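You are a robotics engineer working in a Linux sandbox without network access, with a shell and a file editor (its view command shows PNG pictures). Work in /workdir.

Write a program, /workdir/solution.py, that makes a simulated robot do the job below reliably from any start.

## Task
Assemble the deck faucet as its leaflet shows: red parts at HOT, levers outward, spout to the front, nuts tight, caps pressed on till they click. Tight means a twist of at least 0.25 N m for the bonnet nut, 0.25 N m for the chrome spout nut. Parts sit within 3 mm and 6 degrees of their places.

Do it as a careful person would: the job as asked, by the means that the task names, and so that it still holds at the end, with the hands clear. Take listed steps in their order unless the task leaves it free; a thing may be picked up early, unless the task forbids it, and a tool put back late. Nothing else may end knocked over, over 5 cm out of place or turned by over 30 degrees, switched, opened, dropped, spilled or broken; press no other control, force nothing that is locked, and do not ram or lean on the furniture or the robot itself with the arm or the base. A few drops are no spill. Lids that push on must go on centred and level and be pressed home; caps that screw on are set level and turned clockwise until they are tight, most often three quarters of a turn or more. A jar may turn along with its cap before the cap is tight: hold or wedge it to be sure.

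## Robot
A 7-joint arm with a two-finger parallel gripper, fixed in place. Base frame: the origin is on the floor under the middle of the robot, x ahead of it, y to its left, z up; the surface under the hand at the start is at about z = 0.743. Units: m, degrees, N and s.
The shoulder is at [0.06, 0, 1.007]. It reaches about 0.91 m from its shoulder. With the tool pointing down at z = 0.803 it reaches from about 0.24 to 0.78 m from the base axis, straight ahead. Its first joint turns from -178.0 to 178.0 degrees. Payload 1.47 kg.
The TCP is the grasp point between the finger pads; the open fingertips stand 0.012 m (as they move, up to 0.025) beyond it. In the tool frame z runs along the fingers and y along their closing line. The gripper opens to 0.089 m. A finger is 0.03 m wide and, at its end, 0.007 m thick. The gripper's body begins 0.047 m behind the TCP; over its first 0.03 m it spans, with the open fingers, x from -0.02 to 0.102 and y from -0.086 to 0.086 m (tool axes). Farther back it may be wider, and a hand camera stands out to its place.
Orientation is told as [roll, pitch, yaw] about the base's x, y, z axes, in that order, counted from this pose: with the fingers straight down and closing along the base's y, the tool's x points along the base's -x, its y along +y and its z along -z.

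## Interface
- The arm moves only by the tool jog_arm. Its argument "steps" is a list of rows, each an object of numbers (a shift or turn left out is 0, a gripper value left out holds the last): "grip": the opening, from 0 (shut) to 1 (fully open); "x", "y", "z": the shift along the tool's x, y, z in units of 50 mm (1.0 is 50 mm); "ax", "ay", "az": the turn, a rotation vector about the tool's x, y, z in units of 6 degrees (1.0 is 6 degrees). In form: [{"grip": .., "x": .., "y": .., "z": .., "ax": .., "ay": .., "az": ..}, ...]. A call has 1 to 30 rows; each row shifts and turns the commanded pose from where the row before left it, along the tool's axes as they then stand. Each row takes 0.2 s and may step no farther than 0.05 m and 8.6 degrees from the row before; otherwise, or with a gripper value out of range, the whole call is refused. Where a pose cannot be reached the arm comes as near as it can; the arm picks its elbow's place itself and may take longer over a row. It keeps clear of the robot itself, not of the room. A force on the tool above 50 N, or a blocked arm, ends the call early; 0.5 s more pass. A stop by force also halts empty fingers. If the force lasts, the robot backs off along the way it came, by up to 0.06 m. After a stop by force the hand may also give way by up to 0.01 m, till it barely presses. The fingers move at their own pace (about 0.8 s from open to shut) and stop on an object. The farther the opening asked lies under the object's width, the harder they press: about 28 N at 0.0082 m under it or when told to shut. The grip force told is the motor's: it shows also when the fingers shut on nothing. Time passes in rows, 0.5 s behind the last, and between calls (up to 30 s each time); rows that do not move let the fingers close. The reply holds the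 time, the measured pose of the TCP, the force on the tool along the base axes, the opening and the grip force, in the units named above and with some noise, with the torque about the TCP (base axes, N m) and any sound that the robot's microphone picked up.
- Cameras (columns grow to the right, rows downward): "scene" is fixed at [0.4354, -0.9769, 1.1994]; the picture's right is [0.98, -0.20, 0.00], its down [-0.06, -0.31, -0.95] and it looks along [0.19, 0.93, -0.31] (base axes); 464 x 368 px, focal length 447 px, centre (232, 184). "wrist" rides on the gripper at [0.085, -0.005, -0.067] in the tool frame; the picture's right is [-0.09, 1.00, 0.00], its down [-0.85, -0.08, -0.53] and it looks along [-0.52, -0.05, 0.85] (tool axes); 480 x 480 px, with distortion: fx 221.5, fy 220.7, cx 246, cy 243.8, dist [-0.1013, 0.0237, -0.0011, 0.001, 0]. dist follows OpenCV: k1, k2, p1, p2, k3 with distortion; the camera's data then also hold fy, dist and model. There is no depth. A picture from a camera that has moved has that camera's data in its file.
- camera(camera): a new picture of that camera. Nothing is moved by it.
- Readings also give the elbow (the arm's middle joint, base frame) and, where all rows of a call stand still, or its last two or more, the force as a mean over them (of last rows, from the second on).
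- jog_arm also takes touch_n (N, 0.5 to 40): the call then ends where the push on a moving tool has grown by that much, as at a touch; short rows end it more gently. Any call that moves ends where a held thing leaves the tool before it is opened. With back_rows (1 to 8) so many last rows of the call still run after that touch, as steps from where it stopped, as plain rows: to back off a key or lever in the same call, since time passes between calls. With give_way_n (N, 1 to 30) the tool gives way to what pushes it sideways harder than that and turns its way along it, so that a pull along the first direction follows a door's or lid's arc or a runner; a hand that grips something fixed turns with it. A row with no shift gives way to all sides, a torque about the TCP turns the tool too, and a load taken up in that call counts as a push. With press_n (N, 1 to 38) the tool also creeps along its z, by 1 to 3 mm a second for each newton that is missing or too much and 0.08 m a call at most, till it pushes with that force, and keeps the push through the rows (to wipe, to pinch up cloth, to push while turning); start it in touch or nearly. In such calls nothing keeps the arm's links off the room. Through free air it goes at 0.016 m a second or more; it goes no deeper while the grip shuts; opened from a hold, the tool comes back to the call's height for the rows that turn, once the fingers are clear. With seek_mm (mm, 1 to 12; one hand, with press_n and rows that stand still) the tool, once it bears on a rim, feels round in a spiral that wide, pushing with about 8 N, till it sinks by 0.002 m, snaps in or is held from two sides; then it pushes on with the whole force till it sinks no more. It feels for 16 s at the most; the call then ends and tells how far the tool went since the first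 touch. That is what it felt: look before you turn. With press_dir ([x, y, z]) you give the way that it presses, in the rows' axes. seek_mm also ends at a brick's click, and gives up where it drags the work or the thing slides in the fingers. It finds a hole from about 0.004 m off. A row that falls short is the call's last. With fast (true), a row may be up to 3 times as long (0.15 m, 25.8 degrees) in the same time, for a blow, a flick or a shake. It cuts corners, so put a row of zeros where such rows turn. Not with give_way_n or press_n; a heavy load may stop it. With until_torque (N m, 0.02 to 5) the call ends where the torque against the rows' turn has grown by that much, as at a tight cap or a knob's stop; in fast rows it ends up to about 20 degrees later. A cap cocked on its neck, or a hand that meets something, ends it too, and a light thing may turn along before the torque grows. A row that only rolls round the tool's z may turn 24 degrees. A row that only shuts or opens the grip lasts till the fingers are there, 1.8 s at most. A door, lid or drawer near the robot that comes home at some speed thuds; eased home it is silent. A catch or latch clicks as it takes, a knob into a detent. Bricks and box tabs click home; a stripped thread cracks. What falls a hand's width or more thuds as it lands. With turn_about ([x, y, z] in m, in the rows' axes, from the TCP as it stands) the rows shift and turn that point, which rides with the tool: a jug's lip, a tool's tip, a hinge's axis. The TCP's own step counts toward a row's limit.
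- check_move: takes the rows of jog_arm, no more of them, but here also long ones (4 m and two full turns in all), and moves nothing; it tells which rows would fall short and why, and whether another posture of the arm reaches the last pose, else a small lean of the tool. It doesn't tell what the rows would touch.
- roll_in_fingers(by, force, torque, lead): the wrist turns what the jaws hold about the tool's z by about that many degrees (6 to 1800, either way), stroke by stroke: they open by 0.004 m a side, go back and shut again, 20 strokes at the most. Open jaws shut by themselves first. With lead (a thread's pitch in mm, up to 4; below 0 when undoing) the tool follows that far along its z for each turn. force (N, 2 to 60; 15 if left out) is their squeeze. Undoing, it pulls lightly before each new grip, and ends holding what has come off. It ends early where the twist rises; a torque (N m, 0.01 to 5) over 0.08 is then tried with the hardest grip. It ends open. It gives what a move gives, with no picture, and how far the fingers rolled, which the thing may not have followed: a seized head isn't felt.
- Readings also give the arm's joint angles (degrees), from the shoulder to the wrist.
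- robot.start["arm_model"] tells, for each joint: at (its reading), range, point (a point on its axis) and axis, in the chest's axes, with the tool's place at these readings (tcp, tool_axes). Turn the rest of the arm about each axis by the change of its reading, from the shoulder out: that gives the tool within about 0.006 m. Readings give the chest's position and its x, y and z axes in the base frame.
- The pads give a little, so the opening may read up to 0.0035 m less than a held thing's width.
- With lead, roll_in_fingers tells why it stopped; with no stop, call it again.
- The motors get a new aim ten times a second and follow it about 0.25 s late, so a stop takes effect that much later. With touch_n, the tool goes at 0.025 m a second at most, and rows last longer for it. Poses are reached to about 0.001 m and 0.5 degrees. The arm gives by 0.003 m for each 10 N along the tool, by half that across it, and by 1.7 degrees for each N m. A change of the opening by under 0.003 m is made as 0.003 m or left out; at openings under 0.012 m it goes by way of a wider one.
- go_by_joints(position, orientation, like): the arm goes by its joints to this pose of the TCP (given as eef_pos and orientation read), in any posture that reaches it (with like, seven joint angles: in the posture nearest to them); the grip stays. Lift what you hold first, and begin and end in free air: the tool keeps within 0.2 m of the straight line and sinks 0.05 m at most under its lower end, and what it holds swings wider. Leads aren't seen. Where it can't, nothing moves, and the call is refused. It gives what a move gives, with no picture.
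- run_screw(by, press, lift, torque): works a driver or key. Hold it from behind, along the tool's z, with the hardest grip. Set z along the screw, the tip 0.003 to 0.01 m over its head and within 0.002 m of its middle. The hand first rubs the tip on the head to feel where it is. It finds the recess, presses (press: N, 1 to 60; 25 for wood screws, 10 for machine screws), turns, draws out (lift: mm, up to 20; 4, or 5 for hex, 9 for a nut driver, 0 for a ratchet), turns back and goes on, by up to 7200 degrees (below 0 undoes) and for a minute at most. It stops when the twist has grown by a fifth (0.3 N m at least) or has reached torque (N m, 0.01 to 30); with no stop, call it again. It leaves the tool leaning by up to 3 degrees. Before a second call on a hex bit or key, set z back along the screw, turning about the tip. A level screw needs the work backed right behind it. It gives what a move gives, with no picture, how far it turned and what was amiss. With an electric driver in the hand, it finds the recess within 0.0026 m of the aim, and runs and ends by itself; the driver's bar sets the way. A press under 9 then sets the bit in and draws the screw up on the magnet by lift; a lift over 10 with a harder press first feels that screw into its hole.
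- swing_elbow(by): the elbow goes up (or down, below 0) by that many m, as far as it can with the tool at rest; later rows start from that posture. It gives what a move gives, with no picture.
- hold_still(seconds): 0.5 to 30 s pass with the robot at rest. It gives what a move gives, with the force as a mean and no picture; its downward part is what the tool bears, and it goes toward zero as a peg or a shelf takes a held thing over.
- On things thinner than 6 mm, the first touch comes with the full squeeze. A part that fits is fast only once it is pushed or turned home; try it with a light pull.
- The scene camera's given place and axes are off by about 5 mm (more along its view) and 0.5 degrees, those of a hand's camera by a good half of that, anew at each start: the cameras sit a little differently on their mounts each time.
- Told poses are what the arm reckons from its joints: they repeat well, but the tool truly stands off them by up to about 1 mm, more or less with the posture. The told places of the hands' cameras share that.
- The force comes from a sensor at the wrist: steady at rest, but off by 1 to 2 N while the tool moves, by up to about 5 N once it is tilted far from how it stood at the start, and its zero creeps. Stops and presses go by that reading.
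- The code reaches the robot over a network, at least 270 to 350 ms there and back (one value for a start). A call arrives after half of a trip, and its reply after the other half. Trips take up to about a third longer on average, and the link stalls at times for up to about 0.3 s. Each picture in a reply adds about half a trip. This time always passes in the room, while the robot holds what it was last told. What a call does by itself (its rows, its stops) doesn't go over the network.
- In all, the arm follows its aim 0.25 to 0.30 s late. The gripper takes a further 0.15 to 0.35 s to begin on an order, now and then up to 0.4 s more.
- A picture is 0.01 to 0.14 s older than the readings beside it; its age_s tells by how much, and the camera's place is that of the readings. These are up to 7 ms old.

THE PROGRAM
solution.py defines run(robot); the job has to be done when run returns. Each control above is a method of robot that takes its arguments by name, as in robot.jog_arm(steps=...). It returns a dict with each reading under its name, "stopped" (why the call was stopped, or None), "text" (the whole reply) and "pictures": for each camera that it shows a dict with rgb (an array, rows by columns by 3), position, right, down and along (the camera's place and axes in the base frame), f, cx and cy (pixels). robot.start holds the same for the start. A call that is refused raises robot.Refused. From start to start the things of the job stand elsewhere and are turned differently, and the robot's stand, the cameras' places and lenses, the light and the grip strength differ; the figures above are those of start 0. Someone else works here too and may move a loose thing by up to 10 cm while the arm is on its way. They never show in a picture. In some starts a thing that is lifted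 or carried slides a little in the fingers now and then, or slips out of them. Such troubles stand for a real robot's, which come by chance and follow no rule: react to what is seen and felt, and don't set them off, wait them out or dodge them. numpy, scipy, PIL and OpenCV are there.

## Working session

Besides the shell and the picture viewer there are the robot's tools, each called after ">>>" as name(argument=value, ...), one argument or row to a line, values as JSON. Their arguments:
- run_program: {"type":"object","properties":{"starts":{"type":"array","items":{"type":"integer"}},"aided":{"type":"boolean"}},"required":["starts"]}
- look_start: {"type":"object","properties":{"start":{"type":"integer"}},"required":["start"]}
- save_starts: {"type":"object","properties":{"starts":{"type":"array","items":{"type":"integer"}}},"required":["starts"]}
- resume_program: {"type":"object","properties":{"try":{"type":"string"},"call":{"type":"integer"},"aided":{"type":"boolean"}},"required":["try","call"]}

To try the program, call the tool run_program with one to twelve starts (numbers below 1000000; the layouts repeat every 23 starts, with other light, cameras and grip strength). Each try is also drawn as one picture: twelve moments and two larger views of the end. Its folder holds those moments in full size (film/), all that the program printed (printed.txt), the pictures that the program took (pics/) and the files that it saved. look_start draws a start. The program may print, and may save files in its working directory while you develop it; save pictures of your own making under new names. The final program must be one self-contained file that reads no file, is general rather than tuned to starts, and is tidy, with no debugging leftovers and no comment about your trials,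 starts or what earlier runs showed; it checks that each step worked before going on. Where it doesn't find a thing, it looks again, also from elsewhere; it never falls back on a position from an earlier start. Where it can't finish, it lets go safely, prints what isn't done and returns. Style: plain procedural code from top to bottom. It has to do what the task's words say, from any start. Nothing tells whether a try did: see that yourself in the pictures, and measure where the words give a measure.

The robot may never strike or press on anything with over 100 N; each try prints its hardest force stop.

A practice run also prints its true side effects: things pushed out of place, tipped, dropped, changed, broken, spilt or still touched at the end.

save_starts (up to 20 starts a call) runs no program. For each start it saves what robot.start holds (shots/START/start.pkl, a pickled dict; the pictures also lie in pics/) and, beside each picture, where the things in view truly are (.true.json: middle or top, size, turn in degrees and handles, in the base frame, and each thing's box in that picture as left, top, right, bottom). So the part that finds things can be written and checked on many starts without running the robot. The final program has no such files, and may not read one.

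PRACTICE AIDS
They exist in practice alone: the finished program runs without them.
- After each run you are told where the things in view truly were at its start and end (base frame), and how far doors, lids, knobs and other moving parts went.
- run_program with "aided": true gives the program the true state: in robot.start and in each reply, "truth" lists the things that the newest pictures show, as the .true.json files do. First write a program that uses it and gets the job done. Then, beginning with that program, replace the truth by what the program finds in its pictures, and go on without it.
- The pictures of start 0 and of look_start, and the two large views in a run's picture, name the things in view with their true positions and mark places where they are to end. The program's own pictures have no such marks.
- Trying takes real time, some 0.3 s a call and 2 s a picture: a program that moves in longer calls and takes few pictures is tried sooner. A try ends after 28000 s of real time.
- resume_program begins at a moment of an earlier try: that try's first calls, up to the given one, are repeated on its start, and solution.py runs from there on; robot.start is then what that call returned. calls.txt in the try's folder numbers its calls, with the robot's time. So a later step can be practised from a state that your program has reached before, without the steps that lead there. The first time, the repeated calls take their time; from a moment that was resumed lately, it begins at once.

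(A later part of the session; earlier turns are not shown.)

View /workdir/tmp/c.png

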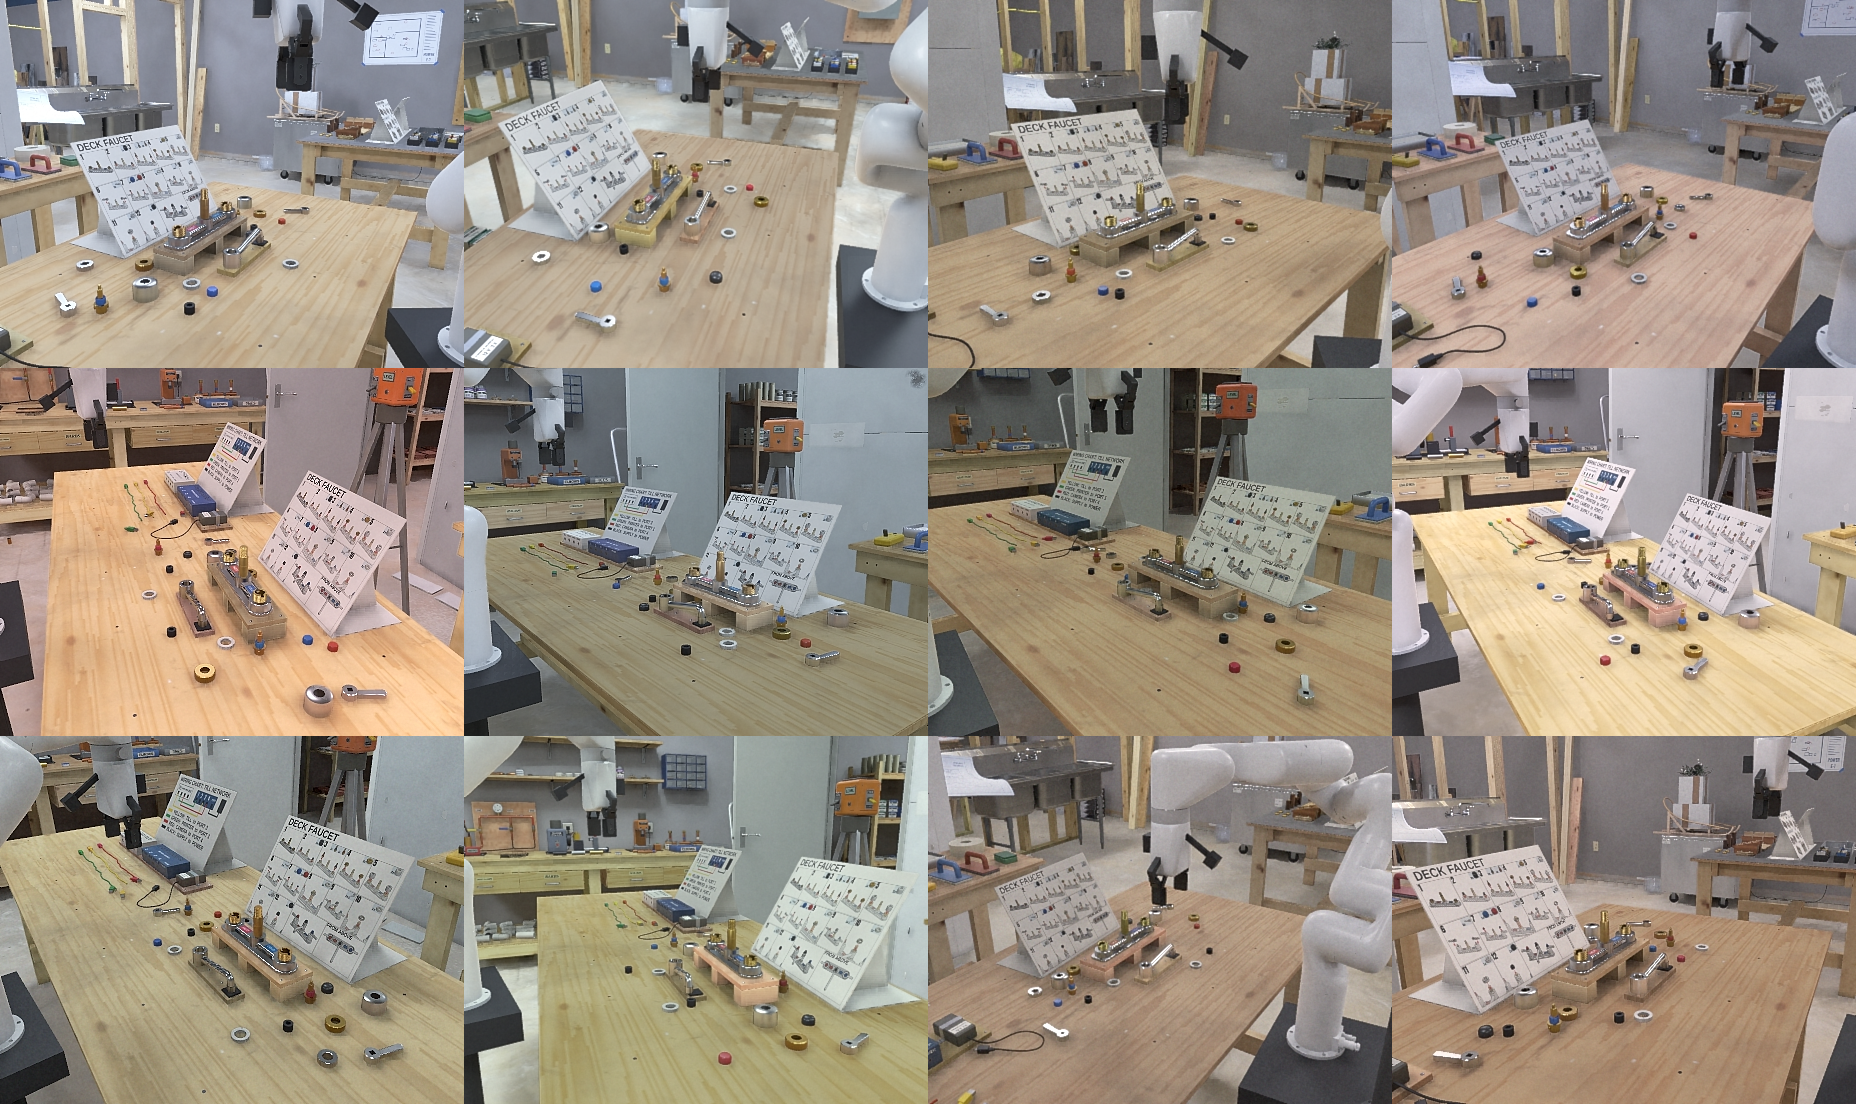

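View /workdir/tmp/d.png

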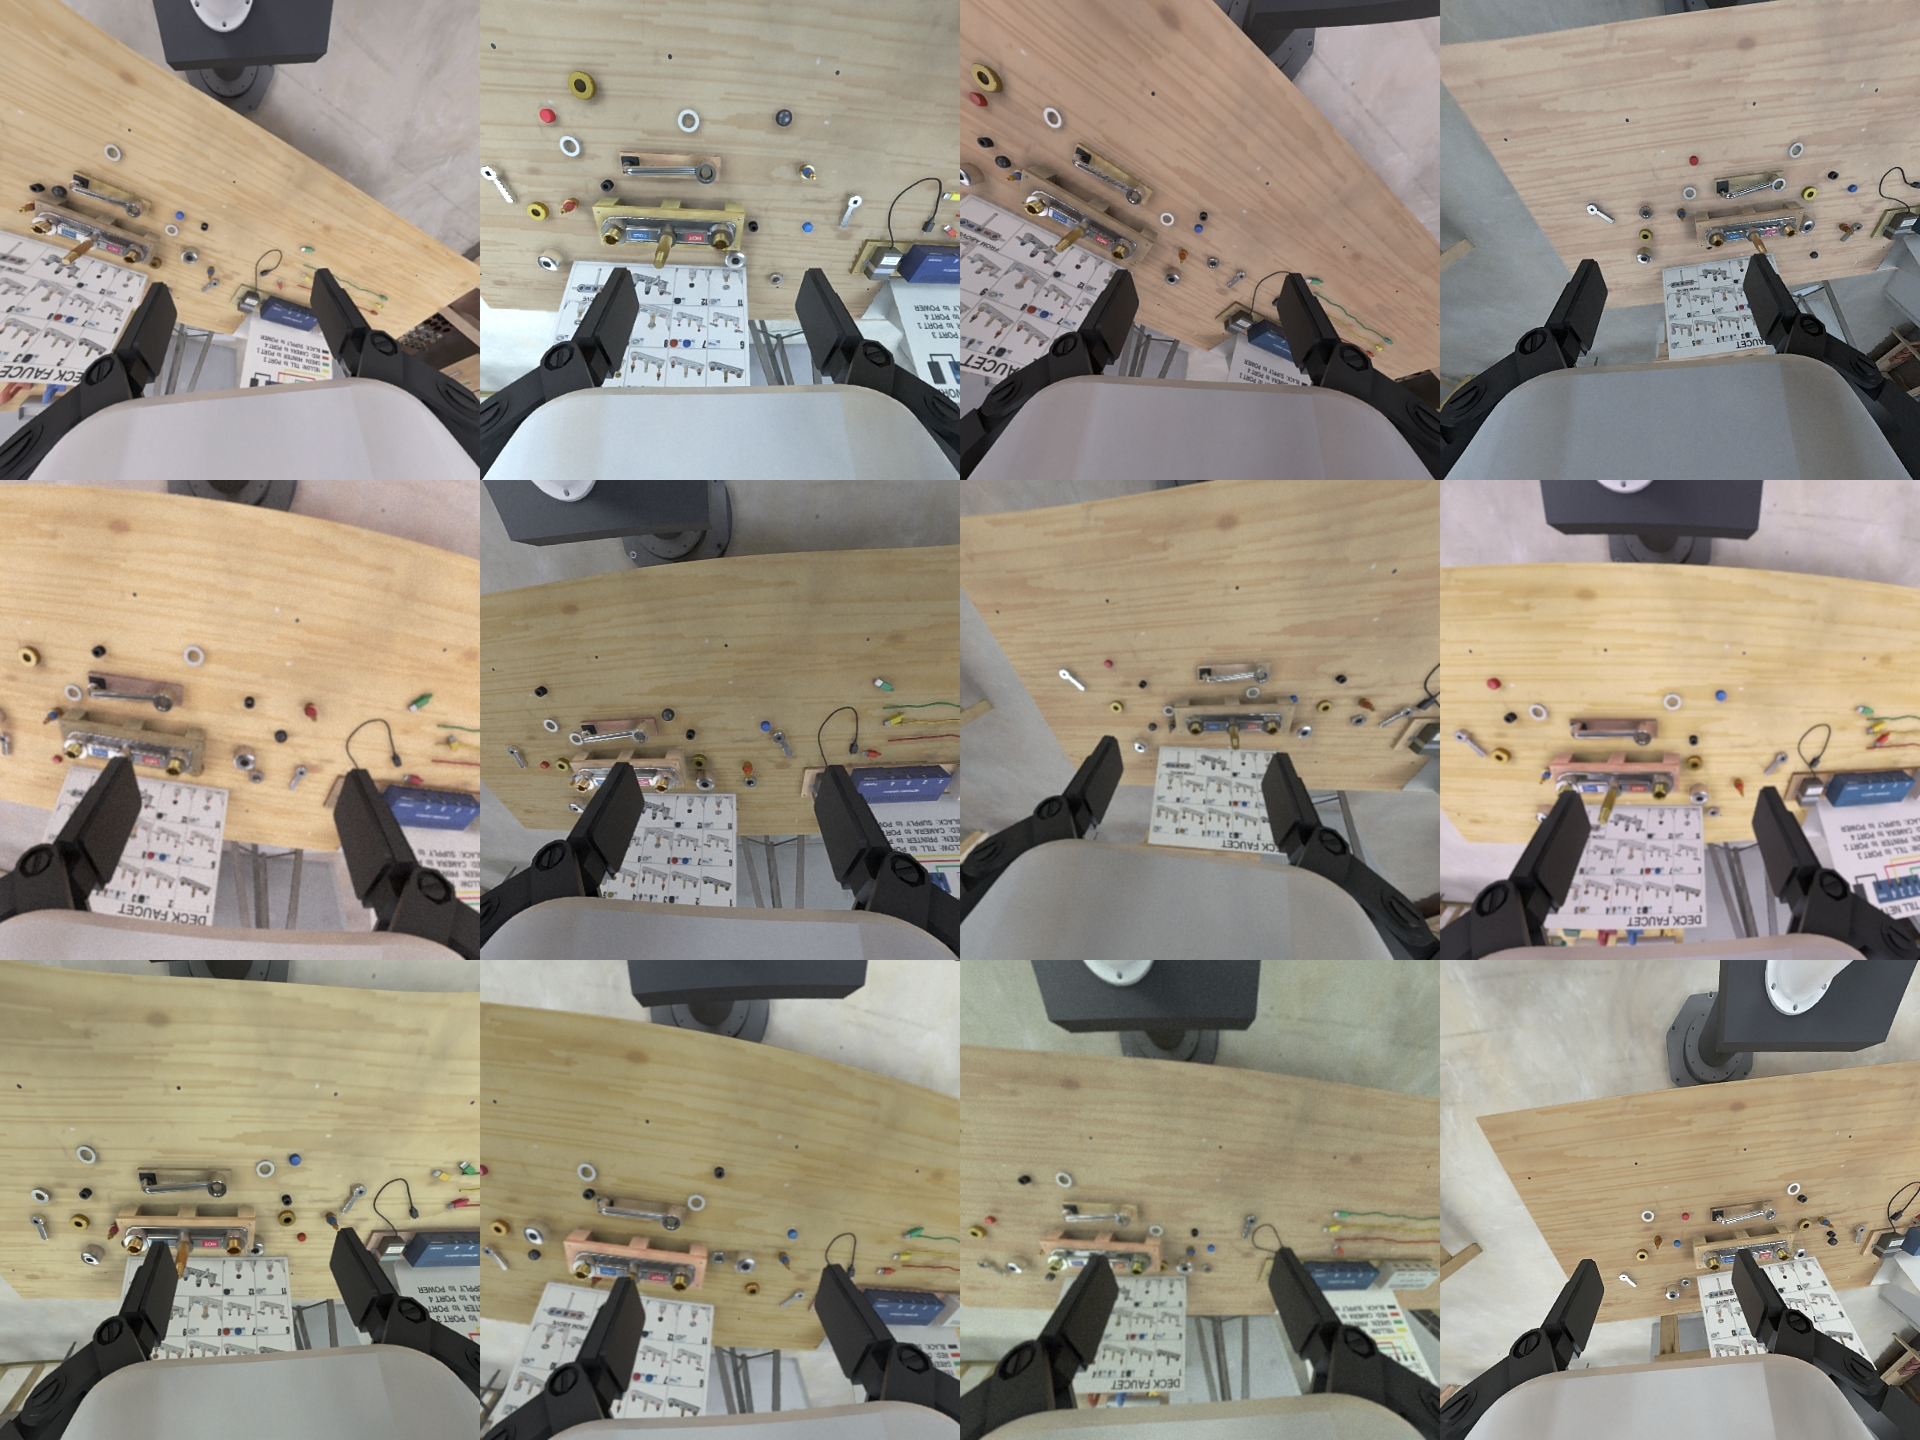

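```bash
cd /workdir && mkdir -p dev && cat > dev/lib0.py <<'EOF'
import numpy as np, cv2, pickle, json
from scipy.spatial.transform import Rotation as Rot
R0 = np.diag([-1.0, 1.0, -1.0])
class S: pass
def rot_of(r): return Rot.from_euler('xyz', r['orientation'], degrees=True).as_matrix() @ R0
def init(robot):
    S.robot=robot; S.r=robot.start; S.p=np.array(S.r['eef_pos']); S.R=rot_of(S.r)
def down(yaw=0,tilt=0):
    return Rot.from_euler('z',yaw,degrees=True).as_matrix()@Rot.from_euler('y',-tilt,degrees=True).as_matrix()@R0
def rows_to(p0,Ra,p1,Rb,step=0.045,turn=8.0):
    rv=Rot.from_matrix(Ra.T@Rb).as_rotvec()
    n=max(1,int(np.ceil(max(np.linalg.norm(p1-p0)/step,np.degrees(np.linalg.norm(rv))/turn))))
    rows=[];R=Ra
    for i in range(n):
        d=R.T@(p1-p0)/n/0.05; a=np.degrees(rv)/n/6
        rows.append(dict(x=d[0],y=d[1],z=d[2],ax=a[0],ay=a[1],az=a[2]))
        R=R@Rot.from_rotvec(rv/n).as_matrix()
    return [{k:float(v) for k,v in r.items()} for r in rows]
def move(p,R=None,grip=None,step=0.045,rest=0,**kw):
    p=np.array(p,float); R=S.R if R is None else R
    rows=rows_to(S.p,S.R,p,R,step)+[{'x':0.0}]*rest
    if grip is not None: rows[0]['grip']=grip
    for i in range(0,len(rows),30):
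        S.r=S.robot.jog_arm(steps=rows[i:i+30],**kw)
    S.p=p;S.R=R
    return S.r
def cam_in_tool():
    w=S.robot.start['pictures']['wrist']; R=rot_of(S.robot.start)
    return R.T@(w['position']-np.array(S.robot.start['eef_pos'])), R.T@np.array([w['right'],w['down'],w['along']]).T
def view(target,dist,yaw,tilt):
    cp,cR=cam_in_tool(); R=down(yaw,tilt)
    d=R@cR[:,2]
    return np.array(target)-d*dist-R@cp,R
EOF
cat dev/lib0.py > solution.py; cat >> solution.py <<'EOF'
def run(robot):
    init(robot)
    print(robot.start.keys())
    print(robot.start.get('truth'))
    def shot(p,R):
        r=move(p,R)
        print('cmd',np.round(p,4)); print(r['text']); print(list(r['pictures'].keys()))
        c=robot.camera(camera='wrist')
        print(c.keys(), c['text'])
        print([t['name'] for t in c.get('truth',[])])
    shot([0.55,-0.03,1.08],down(0,0))
    shot([0.70,-0.03,1.05],down(0,15))
    shot([0.76,0.06,1.0],down(5,25))
    shot([0.77,-0.1,1.0],down(5,25))
    shot([0.745,-0.1,0.94],down(5,10))
    shot([0.735,0.06,0.94],down(5,10))
    shot([0.68,0.06,0.95],down(5,0))
    shot([0.66,-0.03,0.95],down(5,-20))
    shot([0.66,-0.13,0.92],down(5,-20))
    shot([0.60,-0.13,0.90],down(5,0))
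    shot([0.55,-0.03,0.90],down(5,0))
    shot([0.62,-0.30,0.86],down(5,0))
    shot([0.62,-0.30,0.82],down(5,0))
EOF
```

```text
(no output)
```

>>> run_program(
  starts=[0],
  aided=true,
)

```text
start 0: the program ran to its end; ended at 32 s after 26 calls; force stops 0; side effects: none; picture: runs/003_start0/film.png
truly, at the start (base frame, m): rubber valve seat middle [0.52, 0.131, 0.751], turned -129.0 degrees; red valve cartridge middle [0.633, -0.301, 0.769], turned -86.0 degrees; chrome valve cover middle [0.72, 0.17, 0.759], turned -69.0 degrees; faucet lever middle [0.672, 0.382, 0.751], turned 19.0 degrees; white bearing ring middle [0.488, 0.096, 0.747], turned -87.0 degrees; rubber valve seat middle [0.661, 0.277, 0.751], turned -112.0 degrees; blue valve cartridge middle [0.601, 0.222, 0.769], turned -102.0 degrees; chrome valve cover middle [0.877, -0.268, 0.759], turned -99.0 degrees; faucet lever middle [0.805, -0.418, 0.751], turned 30.0 degrees; white bearing ring middle [0.549, -0.323, 0.747], turned -39.0 degrees; swing spout middle [0.55, -0.047, 0.778], turned 5.0 degrees; bonnet nut middle [0.615, 0.168, 0.75], turned -56.0 degrees; red index button middle [0.559, -0.214, 0.749], turned -90.0 degrees; bonnet nut middle [0.693, -0.356, 0.75], turned -75.0 degrees; blue index button middle [0.657, -0.242, 0.749], turned -104.0 degrees; chrome spout nut middle [0.839, -0.217, 0.749], turned -55.0 degrees
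truly, at the end (base frame, m): rubber valve seat middle [0.52, 0.131, 0.751], turned -129.0 degrees; red valve cartridge middle [0.633, -0.301, 0.769], turned -86.0 degrees; faucet lever middle [0.672, 0.382, 0.751], turned 19.0 degrees; white bearing ring middle [0.488, 0.096, 0.747], turned -87.0 degrees; rubber valve seat middle [0.661, 0.277, 0.751], turned -112.0 degrees; blue valve cartridge middle [0.601, 0.222, 0.769], turned -102.0 degrees; chrome valve cover middle [0.877, -0.268, 0.759], turned -99.0 degrees; faucet lever middle [0.805, -0.418, 0.751], turned 30.0 degrees; white bearing ring middle [0.549, -0.323, 0.747], turned -39.0 degrees; swing spout middle [0.55, -0.047, 0.778], turned 5.0 degrees; bonnet nut middle [0.615, 0.168, 0.75], turned -56.0 degrees; red index button middle [0.559, -0.214, 0.749], turned -90.0 degrees; bonnet nut middle [0.693, -0.356, 0.75], turned -75.0 degrees; blue index button middle [0.657, -0.242, 0.749], turned -104.0 degrees; chrome spout nut middle [0.839, -0.217, 0.749], turned -55.0 degrees; faucet leaflet middle [0.886, 0.052, 0.88], turned -83.0 degrees
dex button', 'chrome spout nut']
cmd [ 0.55 -0.03  0.9 ]
clock: 26.6
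eef_pos: [0.5495, -0.0297, 0.8995]
orientation: [-0.1, 0.1, 4.8]
contact_force: [0.0, -0.2, -0.2]
torque: [0.03, 0.0, 0.01]
opening: 0.0887
grip_force: 0.0
joint angles: [25.3, 9.5, -29.9, 118.4, 5.8, 53.5, 167.5]
elbow: [0.156, 0.0162, 1.288]
joints allow a turn about the tool's z of: [10.0, -340.0]
chest position: [-0.0004, 0.0, 1.007]
chest axes: [[1.0, 0.0, 0.0001], [0.0, 1.0, 0.0], [-0.0001, 0.0, 1.0]]
[]
dict_keys(['stopped', 'text', 'taken', 'truth', 'pictures']) taken
['rubber valve seat', 'red valve cartridge', 'faucet lever', 'white bearing ring', 'rubber valve seat', 'blue valve cartridge', 'chrome valve cover', 'faucet lever', 'white bearing ring', 'swing spout', 'bonnet nut', 'red index button', 'bonnet nut', 'blue index button', 'chrome spout nut', 'black dome cap']
cmd [ 0.62 -0.3   0.86]
clock: 30.1
eef_pos: [0.6208, -0.2996, 0.8609]
orientation: [0.0, 0.1, 5.0]
contact_force: [0.0, -0.1, 0.3]
torque: [0.01, 0.0, 0.01]
opening: 0.0887
grip_force: 0.1
joint angles: [-7.1, 42.0, -29.8, 79.9, 21.7, 63.9, 135.0]
elbow: [0.285, -0.054, 1.1941]
joints allow a turn about the tool's z of: [50.0, -340.0]
chest position: [-0.0003, 0.0, 1.007]
chest axes: [[1.0, 0.0, 0.0], [0.0, 1.0, 0.0], [0.0, 0.0, 1.0]]
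[]
dict_keys(['stopped', 'text', 'taken', 'truth', 'pictures']) taken
['rubber valve seat', 'red valve cartridge', 'faucet lever', 'white bearing ring', 'rubber valve seat', 'blue valve cartridge', 'chrome valve cover', 'faucet lever', 'white bearing ring', 'swing spout', 'bonnet nut', 'red index button', 'bonnet nut', 'blue index button', 'chrome spout nut', 'faucet leaflet']
cmd [ 0.62 -0.3   0.82]
clock: 31.8
eef_pos: [0.62, -0.3002, 0.8203]
orientation: [0.0, 0.2, 5.0]
contact_force: [0.0, -0.2, 0.2]
torque: [0.01, 0.01, 0.01]
opening: 0.0887
grip_force: 0.1
joint angles: [-7.4, 44.9, -28.7, 82.0, 23.2, 59.2, 134.0]
elbow: [0.2941, -0.0558, 1.182]
joints allow a turn about the tool's z of: [50.0, -340.0]
chest position: [-0.0003, 0.0, 1.007]
chest axes: [[1.0, 0.0, 0.0], [0.0, 1.0, 0.0], [0.0, 0.0, 1.0]]
[]
dict_keys(['stopped', 'text', 'taken', 'truth', 'pictures']) taken
['rubber valve seat', 'red valve cartridge', 'faucet lever', 'white bearing ring', 'rubber valve seat', 'blue valve cartridge', 'chrome valve cover', 'faucet lever', 'white bearing ring', 'swing spout', 'bonnet nut', 'red index button', 'bonnet nut', 'blue index button', 'chrome spout nut', 'faucet leaflet']
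```

>>> look_start(
  start=2,
)

```text
clock: 0.0
eef_pos: [0.3236, -0.1942, 1.1426]
orientation: [0.0, 0.1, 0.0]
contact_force: [0.0, 0.0, 0.0]
torque: [0.0, 0.0, 0.0]
opening: 0.0888
grip_force: 0.1
joint angles: [-37.1, -26.9, 0.5, 113.6, 0.2, 93.4, 143.4]
elbow: [-0.0082, 0.052, 1.2919]
chest position: [0.0001, 0.0001, 1.0069]
chest axes: [[1.0, 0.0, 0.0], [0.0, 1.0, 0.0], [0.0, 0.0, 1.0]]
pictures: runs/004_start2/pics/000_scene.png, runs/004_start2/pics/000_wrist.png
```

```bash
cd /workdir && ls -R runs/003_start0 && head -c 7000 runs/003_start0/printed.txt; cat runs/003_start0/calls.txt | cut -c1-200 | head; python3 -c "
from PIL import Image
import glob
f=sorted(glob.glob('runs/003_start0/pics/*wrist.png'))[-13:]
W=Image.new('RGB',(480*4,480*3))
for i in range(12): W.paste(Image.open(f[i+1]),(480*(i%4),480*(i//4)))
W.save('tmp/d.png')"
```

```text
runs/003_start0:
calls.txt
film
film.png
pics
printed.txt
solution.py

runs/003_start0/film:
00_0s.png
01_5s.png
02_5s.png
03_10s.png
04_10s.png
05_17s.png
06_17s.png
07_22s.png
08_22s.png
09_30s.png
10_30s.png
11_32s.png

runs/003_start0/pics:
000_scene.json
000_scene.png
000_wrist.json
000_wrist.png
002_wrist.json
002_wrist.png
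005_wrist.json
005_wrist.png
007_wrist.json
007_wrist.png
009_wrist.json
009_wrist.png
012_wrist.json
012_wrist.png
014_wrist.json
014_wrist.png
017_wrist.json
017_wrist.png
019_wrist.json
019_wrist.png
021_wrist.json
021_wrist.png
024_wrist.json
024_wrist.png
026_wrist.json
026_wrist.png
029_wrist.json
029_wrist.png
031_wrist.json
031_wrist.png
dict_keys(['stopped', 'text', 'clock', 'eef_pos', 'orientation', 'contact_force', 'torque', 'opening', 'grip_force', 'joint angles', 'elbow', 'chest position', 'chest axes', 'truth', 'pictures', 'arm_model'])
[{'name': 'rubber valve seat', 'centre': [0.52, 0.131, 0.751], 'size': [0.02, 0.02, 0.016], 'yaw': -129.0, 'tilt': 0, 'foot_top_z': [0.743, 0.759]}, {'name': 'red valve cartridge', 'centre': [0.633, -0.301, 0.769], 'size': [0.026, 0.026, 0.053], 'yaw': -86.0, 'tilt': 0, 'foot_top_z': [0.743, 0.796]}, {'name': 'chrome valve cover', 'centre': [0.72, 0.17, 0.759], 'size': [0.049, 0.049, 0.032], 'yaw': -69.0, 'tilt': 0, 'foot_top_z': [0.743, 0.775]}, {'name': 'faucet lever', 'centre': [0.672, 0.382, 0.751], 'size': [0.079, 0.027, 0.016], 'yaw': 19.0, 'tilt': 0, 'foot_top_z': [0.743, 0.759]}, {'name': 'white bearing ring', 'centre': [0.488, 0.096, 0.747], 'size': [0.036, 0.036, 0.008], 'yaw': -87.0, 'tilt': 0, 'foot_top_z': [0.743, 0.751]}, {'name': 'rubber valve seat', 'centre': [0.661, 0.277, 0.751], 'size': [0.02, 0.02, 0.016], 'yaw': -112.0, 'tilt': 0, 'foot_top_z': [0.743, 0.759]}, {'name': 'blue valve cartridge', 'centre': [0.601, 0.222, 0.769], 'size': [0.026, 0.026, 0.053], 'yaw': -102.0, 'tilt': 0, 'foot_top_z': [0.743, 0.796]}, {'name': 'chrome valve cover', 'centre': [0.877, -0.268, 0.759], 'size': [0.049, 0.049, 0.032], 'yaw': -99.0, 'tilt': 0, 'foot_top_z': [0.743, 0.775]}, {'name': 'faucet lever', 'centre': [0.805,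 -0.418, 0.751], 'size': [0.079, 0.027, 0.016], 'yaw': 30.0, 'tilt': 0, 'foot_top_z': [0.743, 0.759]}, {'name': 'white bearing ring', 'centre': [0.549, -0.323, 0.747], 'size': [0.036, 0.036, 0.008], 'yaw': -39.0, 'tilt': 0, 'foot_top_z': [0.743, 0.751]}, {'name': 'swing spout', 'centre': [0.55, -0.047, 0.778], 'size': [0.036, 0.167, 0.047], 'yaw': 5.0, 'tilt': 0, 'foot_top_z': [0.755, 0.801]}, {'name': 'bonnet nut', 'centre': [0.615, 0.168, 0.75], 'size': [0.04, 0.04, 0.015], 'yaw': -56.0, 'tilt': 0, 'foot_top_z': [0.743, 0.758]}, {'name': 'red index button', 'centre': [0.559, -0.214, 0.749], 'size': [0.022, 0.022, 0.013], 'yaw': -90.0, 'tilt': 0, 'foot_top_z': [0.743, 0.755]}, {'name': 'bonnet nut', 'centre': [0.693, -0.356, 0.75], 'size': [0.04, 0.04, 0.015], 'yaw': -75.0, 'tilt': 0, 'foot_top_z': [0.743, 0.758]}, {'name': 'blue index button', 'centre': [0.657, -0.242, 0.749], 'size': [0.022, 0.022, 0.013], 'yaw': -104.0, 'tilt': 0, 'foot_top_z': [0.743, 0.755]}, {'name': 'chrome spout nut', 'centre': [0.839, -0.217, 0.749], 'size': [0.036, 0.036, 0.012], 'yaw': -55.0, 'tilt': 0, 'foot_top_z': [0.743, 0.755]}]
cmd [ 0.55 -0.03  1.08]
clock: 3.0
eef_pos: [0.5503, -0.0304, 1.0805]
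orientation: [0.1, 0.0, -0.1]
contact_force: [0.1, -0.6, 0.2]
torque: [0.07, 0.0, 0.0]
opening: 0.0887
grip_force: 0.0
joint angles: [24.7, 2.9, -29.2, 95.3, 1.6, 82.2, 175.4]
elbow: [0.1259, 0.0019, 1.2971]
joints allow a turn about the tool's z of: [0.0, -350.0]
chest position: [-0.0003, -0.0001, 1.007]
chest axes: [[1.0, 0.0, 0.0], [0.0, 1.0, 0.0], [0.0, 0.0, 1.0]]
[]
dict_keys(['stopped', 'text', 'taken', 'truth', 'pictures']) taken
['rubber valve seat', 'red valve cartridge', 'chrome valve cover', 'faucet lever', 'white bearing ring', 'rubber valve seat', 'blue valve cartridge', 'chrome valve cover', 'faucet lever', 'white bearing ring', 'swing spout', 'bonnet nut', 'red index button', 'bonnet nut', 'blue index button', 'chrome spout nut']
cmd [ 0.7  -0.03  1.05]
clock: 5.1
eef_pos: [0.7004, -0.0303, 1.0507]
orientation: [0.2, -14.9, -0.1]
contact_force: [0.7, -0.1, 1.5]
torque: [0.01, 0.15, 0.0]
opening: 0.0887
grip_force: 0.1
joint angles: [18.4, 22.8, -27.7, 80.5, 13.4, 64.5, 169.8]
elbow: [0.2161, 0.0261, 1.259]
joints allow a turn about the tool's z of: [10.0, -360.0]
chest position: [-0.0003, 0.0, 1.007]
chest axes: [[1.0, 0.0, 0.0], [0.0, 1.0, 0.0], [0.0, 0.0, 1.0]]
[]
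dict_keys(['stopped', 'text', 'taken', 'truth', 'pictures']) taken
['rubber valve seat', 'red valve cartridge', 'chrome valve cover', 'faucet lever', 'white bearing ring', 'rubber valve seat', 'blue valve cartridge', 'chrome valve cover', 'faucet lever', 'white bearing ring', 'swing spout', 'bonnet nut', 'red index button', 'bonnet nut', 'blue index button', 'chrome spout nut']
cmd [0.76 0.06 1.  ]
clock: 7.8
eef_pos: [0.7596, 0.0592, 1.0004]
orientation: [-0.1, -24.9, 5.0]
contact_force: [0.4, 0.3, 2.0]
torque: [-0.05, 0.17, -0.01]
opening: 0.0887
grip_force: 0.1
joint angles: [23.0, 29.4, -23.7, 83.1, 16.2, 45.3, 170.7]
elbow: [0.2391, 0.0529, 1.239]
joints allow a turn about the tool's z of: [10.0, -360.0]
chest position: [-0.0003, 0.0, 1.007]
chest axes: [[1.0, 0.0, 0.0], [0.0, 1.0, 0.0], [0.0, 0.0, 1.0]]
[]
dict_keys(['stopped', 'text', 'taken', 'truth', 'pictures']) taken
['rubber valve seat', 'red valve cartridge', 'chrome valve cover', 'faucet lever', 'white bearing ring', 'rubber valve seat', 'blue valve cartridge', 'chrome valve cover', 'faucet lever', 'white bearing ring', 'swing spout', 'bonnet nut', 'red index button', 'bonnet nut', 'blue index button', 'chrome spout nut']
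cmd [ 0.77 -0.1   1.  ]
clock: 9.9
eef_pos: [0.77, -0.0987, 1.0002]
orientation: [0.1, -24.9, 5.1]
contact_force: [0.4, 0.8, 1.9]
torque: [-0.11, 0.17, -0.05]
opening: 0.0887
grip_force: 0.1
joint angles: [6.3, 33.2, -22.1, 76.5, 24.2, 49.9, 152.8]
elbow: [0.2621, 0.0019, 1.226]
joints allow a turn about the tool's z of: [30.0, -360.0]
chest position: [-0.0003, 0.0001, 1.007]
chest axes: [[1.0, -0.0001, 0.0], [0.0001, 1.0, -0.0001], [0.0, 0.0001, 1.0]]
[]
dict_keys(['stopped', 'text', 'taken', 'truth', 'pictures']) taken
['rubber valve seat', 'red valve cartridge', 'chrome valve cover', 'faucet lever', 'white bearing ring', 'rubber valve seat', 'blue valve cartridge', 'chrome valve cover', 'faucet lever', 'white bearing ring', 'swing spout', 'bonnet nut', 'red index button', 'bonnet nut', 'blue index button', 'chrome spout nut']
cmd [ 0.745 -0.1    0.94 ]
clock: 12.4
eef_pos: [0.745, -0.099, 0.9407]
orientation: [-0.1, -9.9, 5.1]
contact_force: [0.2, 0.0, 0.6]
torque: [0.0, 0.04, 0.01]
opening: 0.0887
grip_force: 0.1
joint angles: [5.7, 41.3, -23.3, 67.9, 19.7, 64.6, 156.7]
elbow: [0.29, 0.0018, 1.195]
joints allow a turn about the tool's z of: [20.0, -360.0]
chest position: [-0.0003, 0.0, 1.007]
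chest axes: [[1.0, 0.0, 0.0], [0.0, 1.0, 0.0], [0.0, 0.0, 1.0]]
[]
dict_keys(['stopped', 'text', 'taken', 'truth', 'pictures']) taken
['rubber valve seat', 'red valve cartridge', 'chrome valve cover', 'faucet lever', 'white bearing ring', 'rubber valve seat', 'blue valve cartridge', 'chrome valve cover', 'faucet lever', 'white bearing ring', 'swing spout', 'bonnet nut', 'red index button', 'bonnet nut', 'blue index button', 'chrome spout nut']
cmd [0.735 0.06  0.94 ]
clock: 14.5
eef_pos: [0.736, 0.0598, 0.9408]
orientation: [-0.3, -9.9, 5.0]
contact_force: [0.1, -0.3, 0.9]
torque: [0.02, 0.03, 0.01]
opening: 0.0887
grip_force: 0.0
joint angles: [21.2, 37.6, -23.6, 74.2, 16.1, 61.4, 171.8]
elbow: [0.2701, 0.0589, 1.2101 3.0 s jog_arm
2 3.3 s camera
3 5.1 s jog_arm
4 5.4 s camera
5 7.8 s jog_arm
6 8.1 s camera
7 9.9 s jog_arm
8 10.2 s camera
9 12.4 s jog_arm
10 12.7 s camera
```

View /workdir/tmp/d.png

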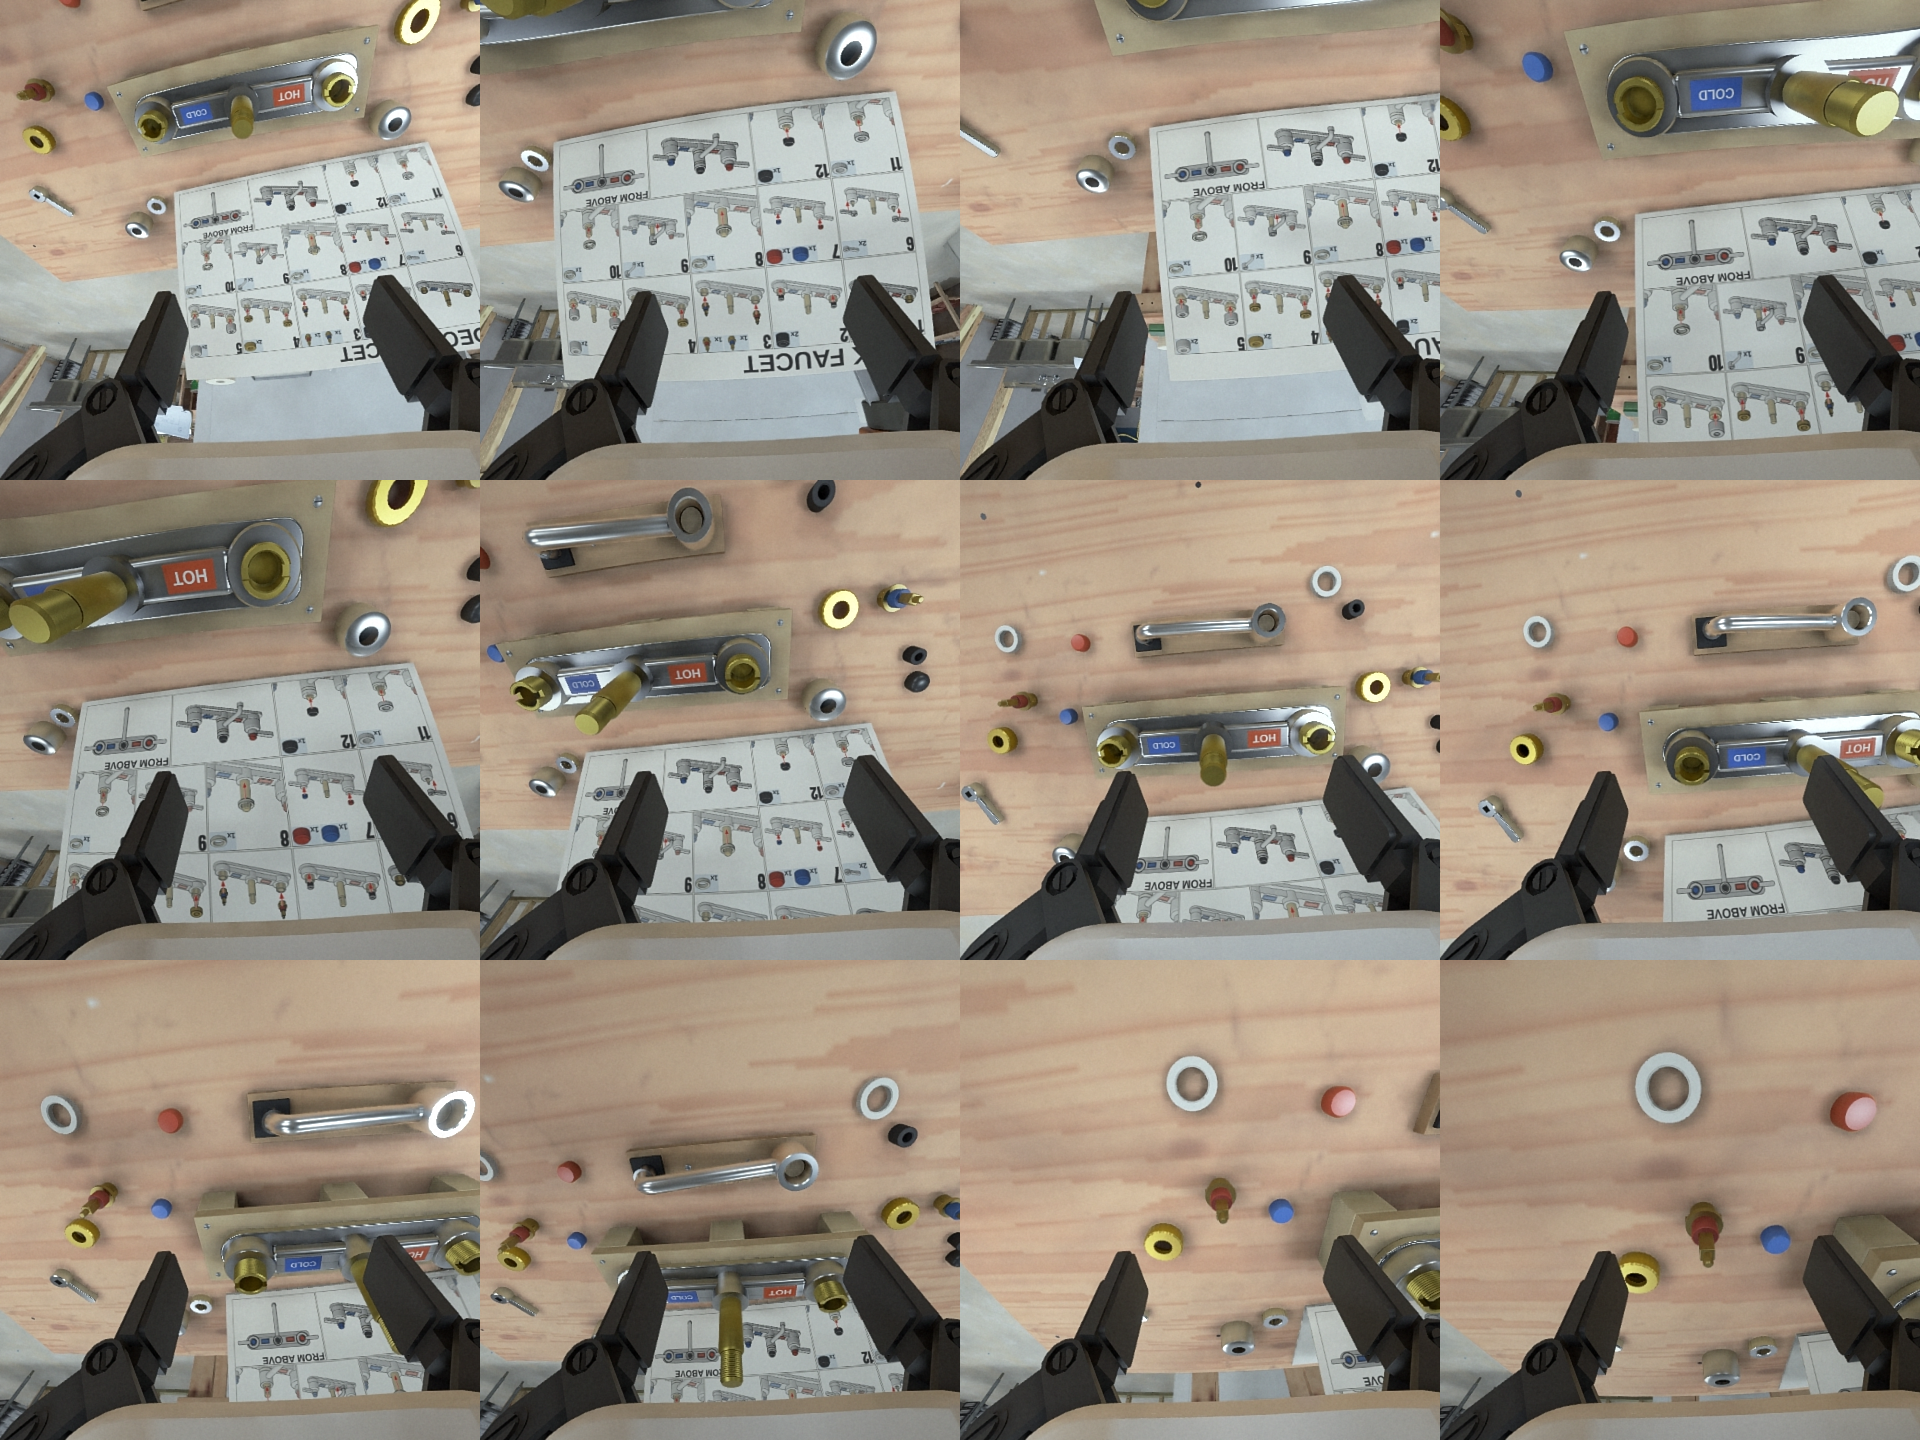

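```bash
cd /workdir && python3 -c "
from PIL import Image
a=Image.open('runs/003_start0/pics/007_wrist.png').rotate(180).crop((10,90,420,400)).resize((1640,1240),Image.BICUBIC); a.save('tmp/a.png')
print(Image.open('runs/003_start0/film.png').size, Image.open('runs/003_start0/film/11_32s.png').size)
"
```

```text
(1280, 1000) (640, 400)
```

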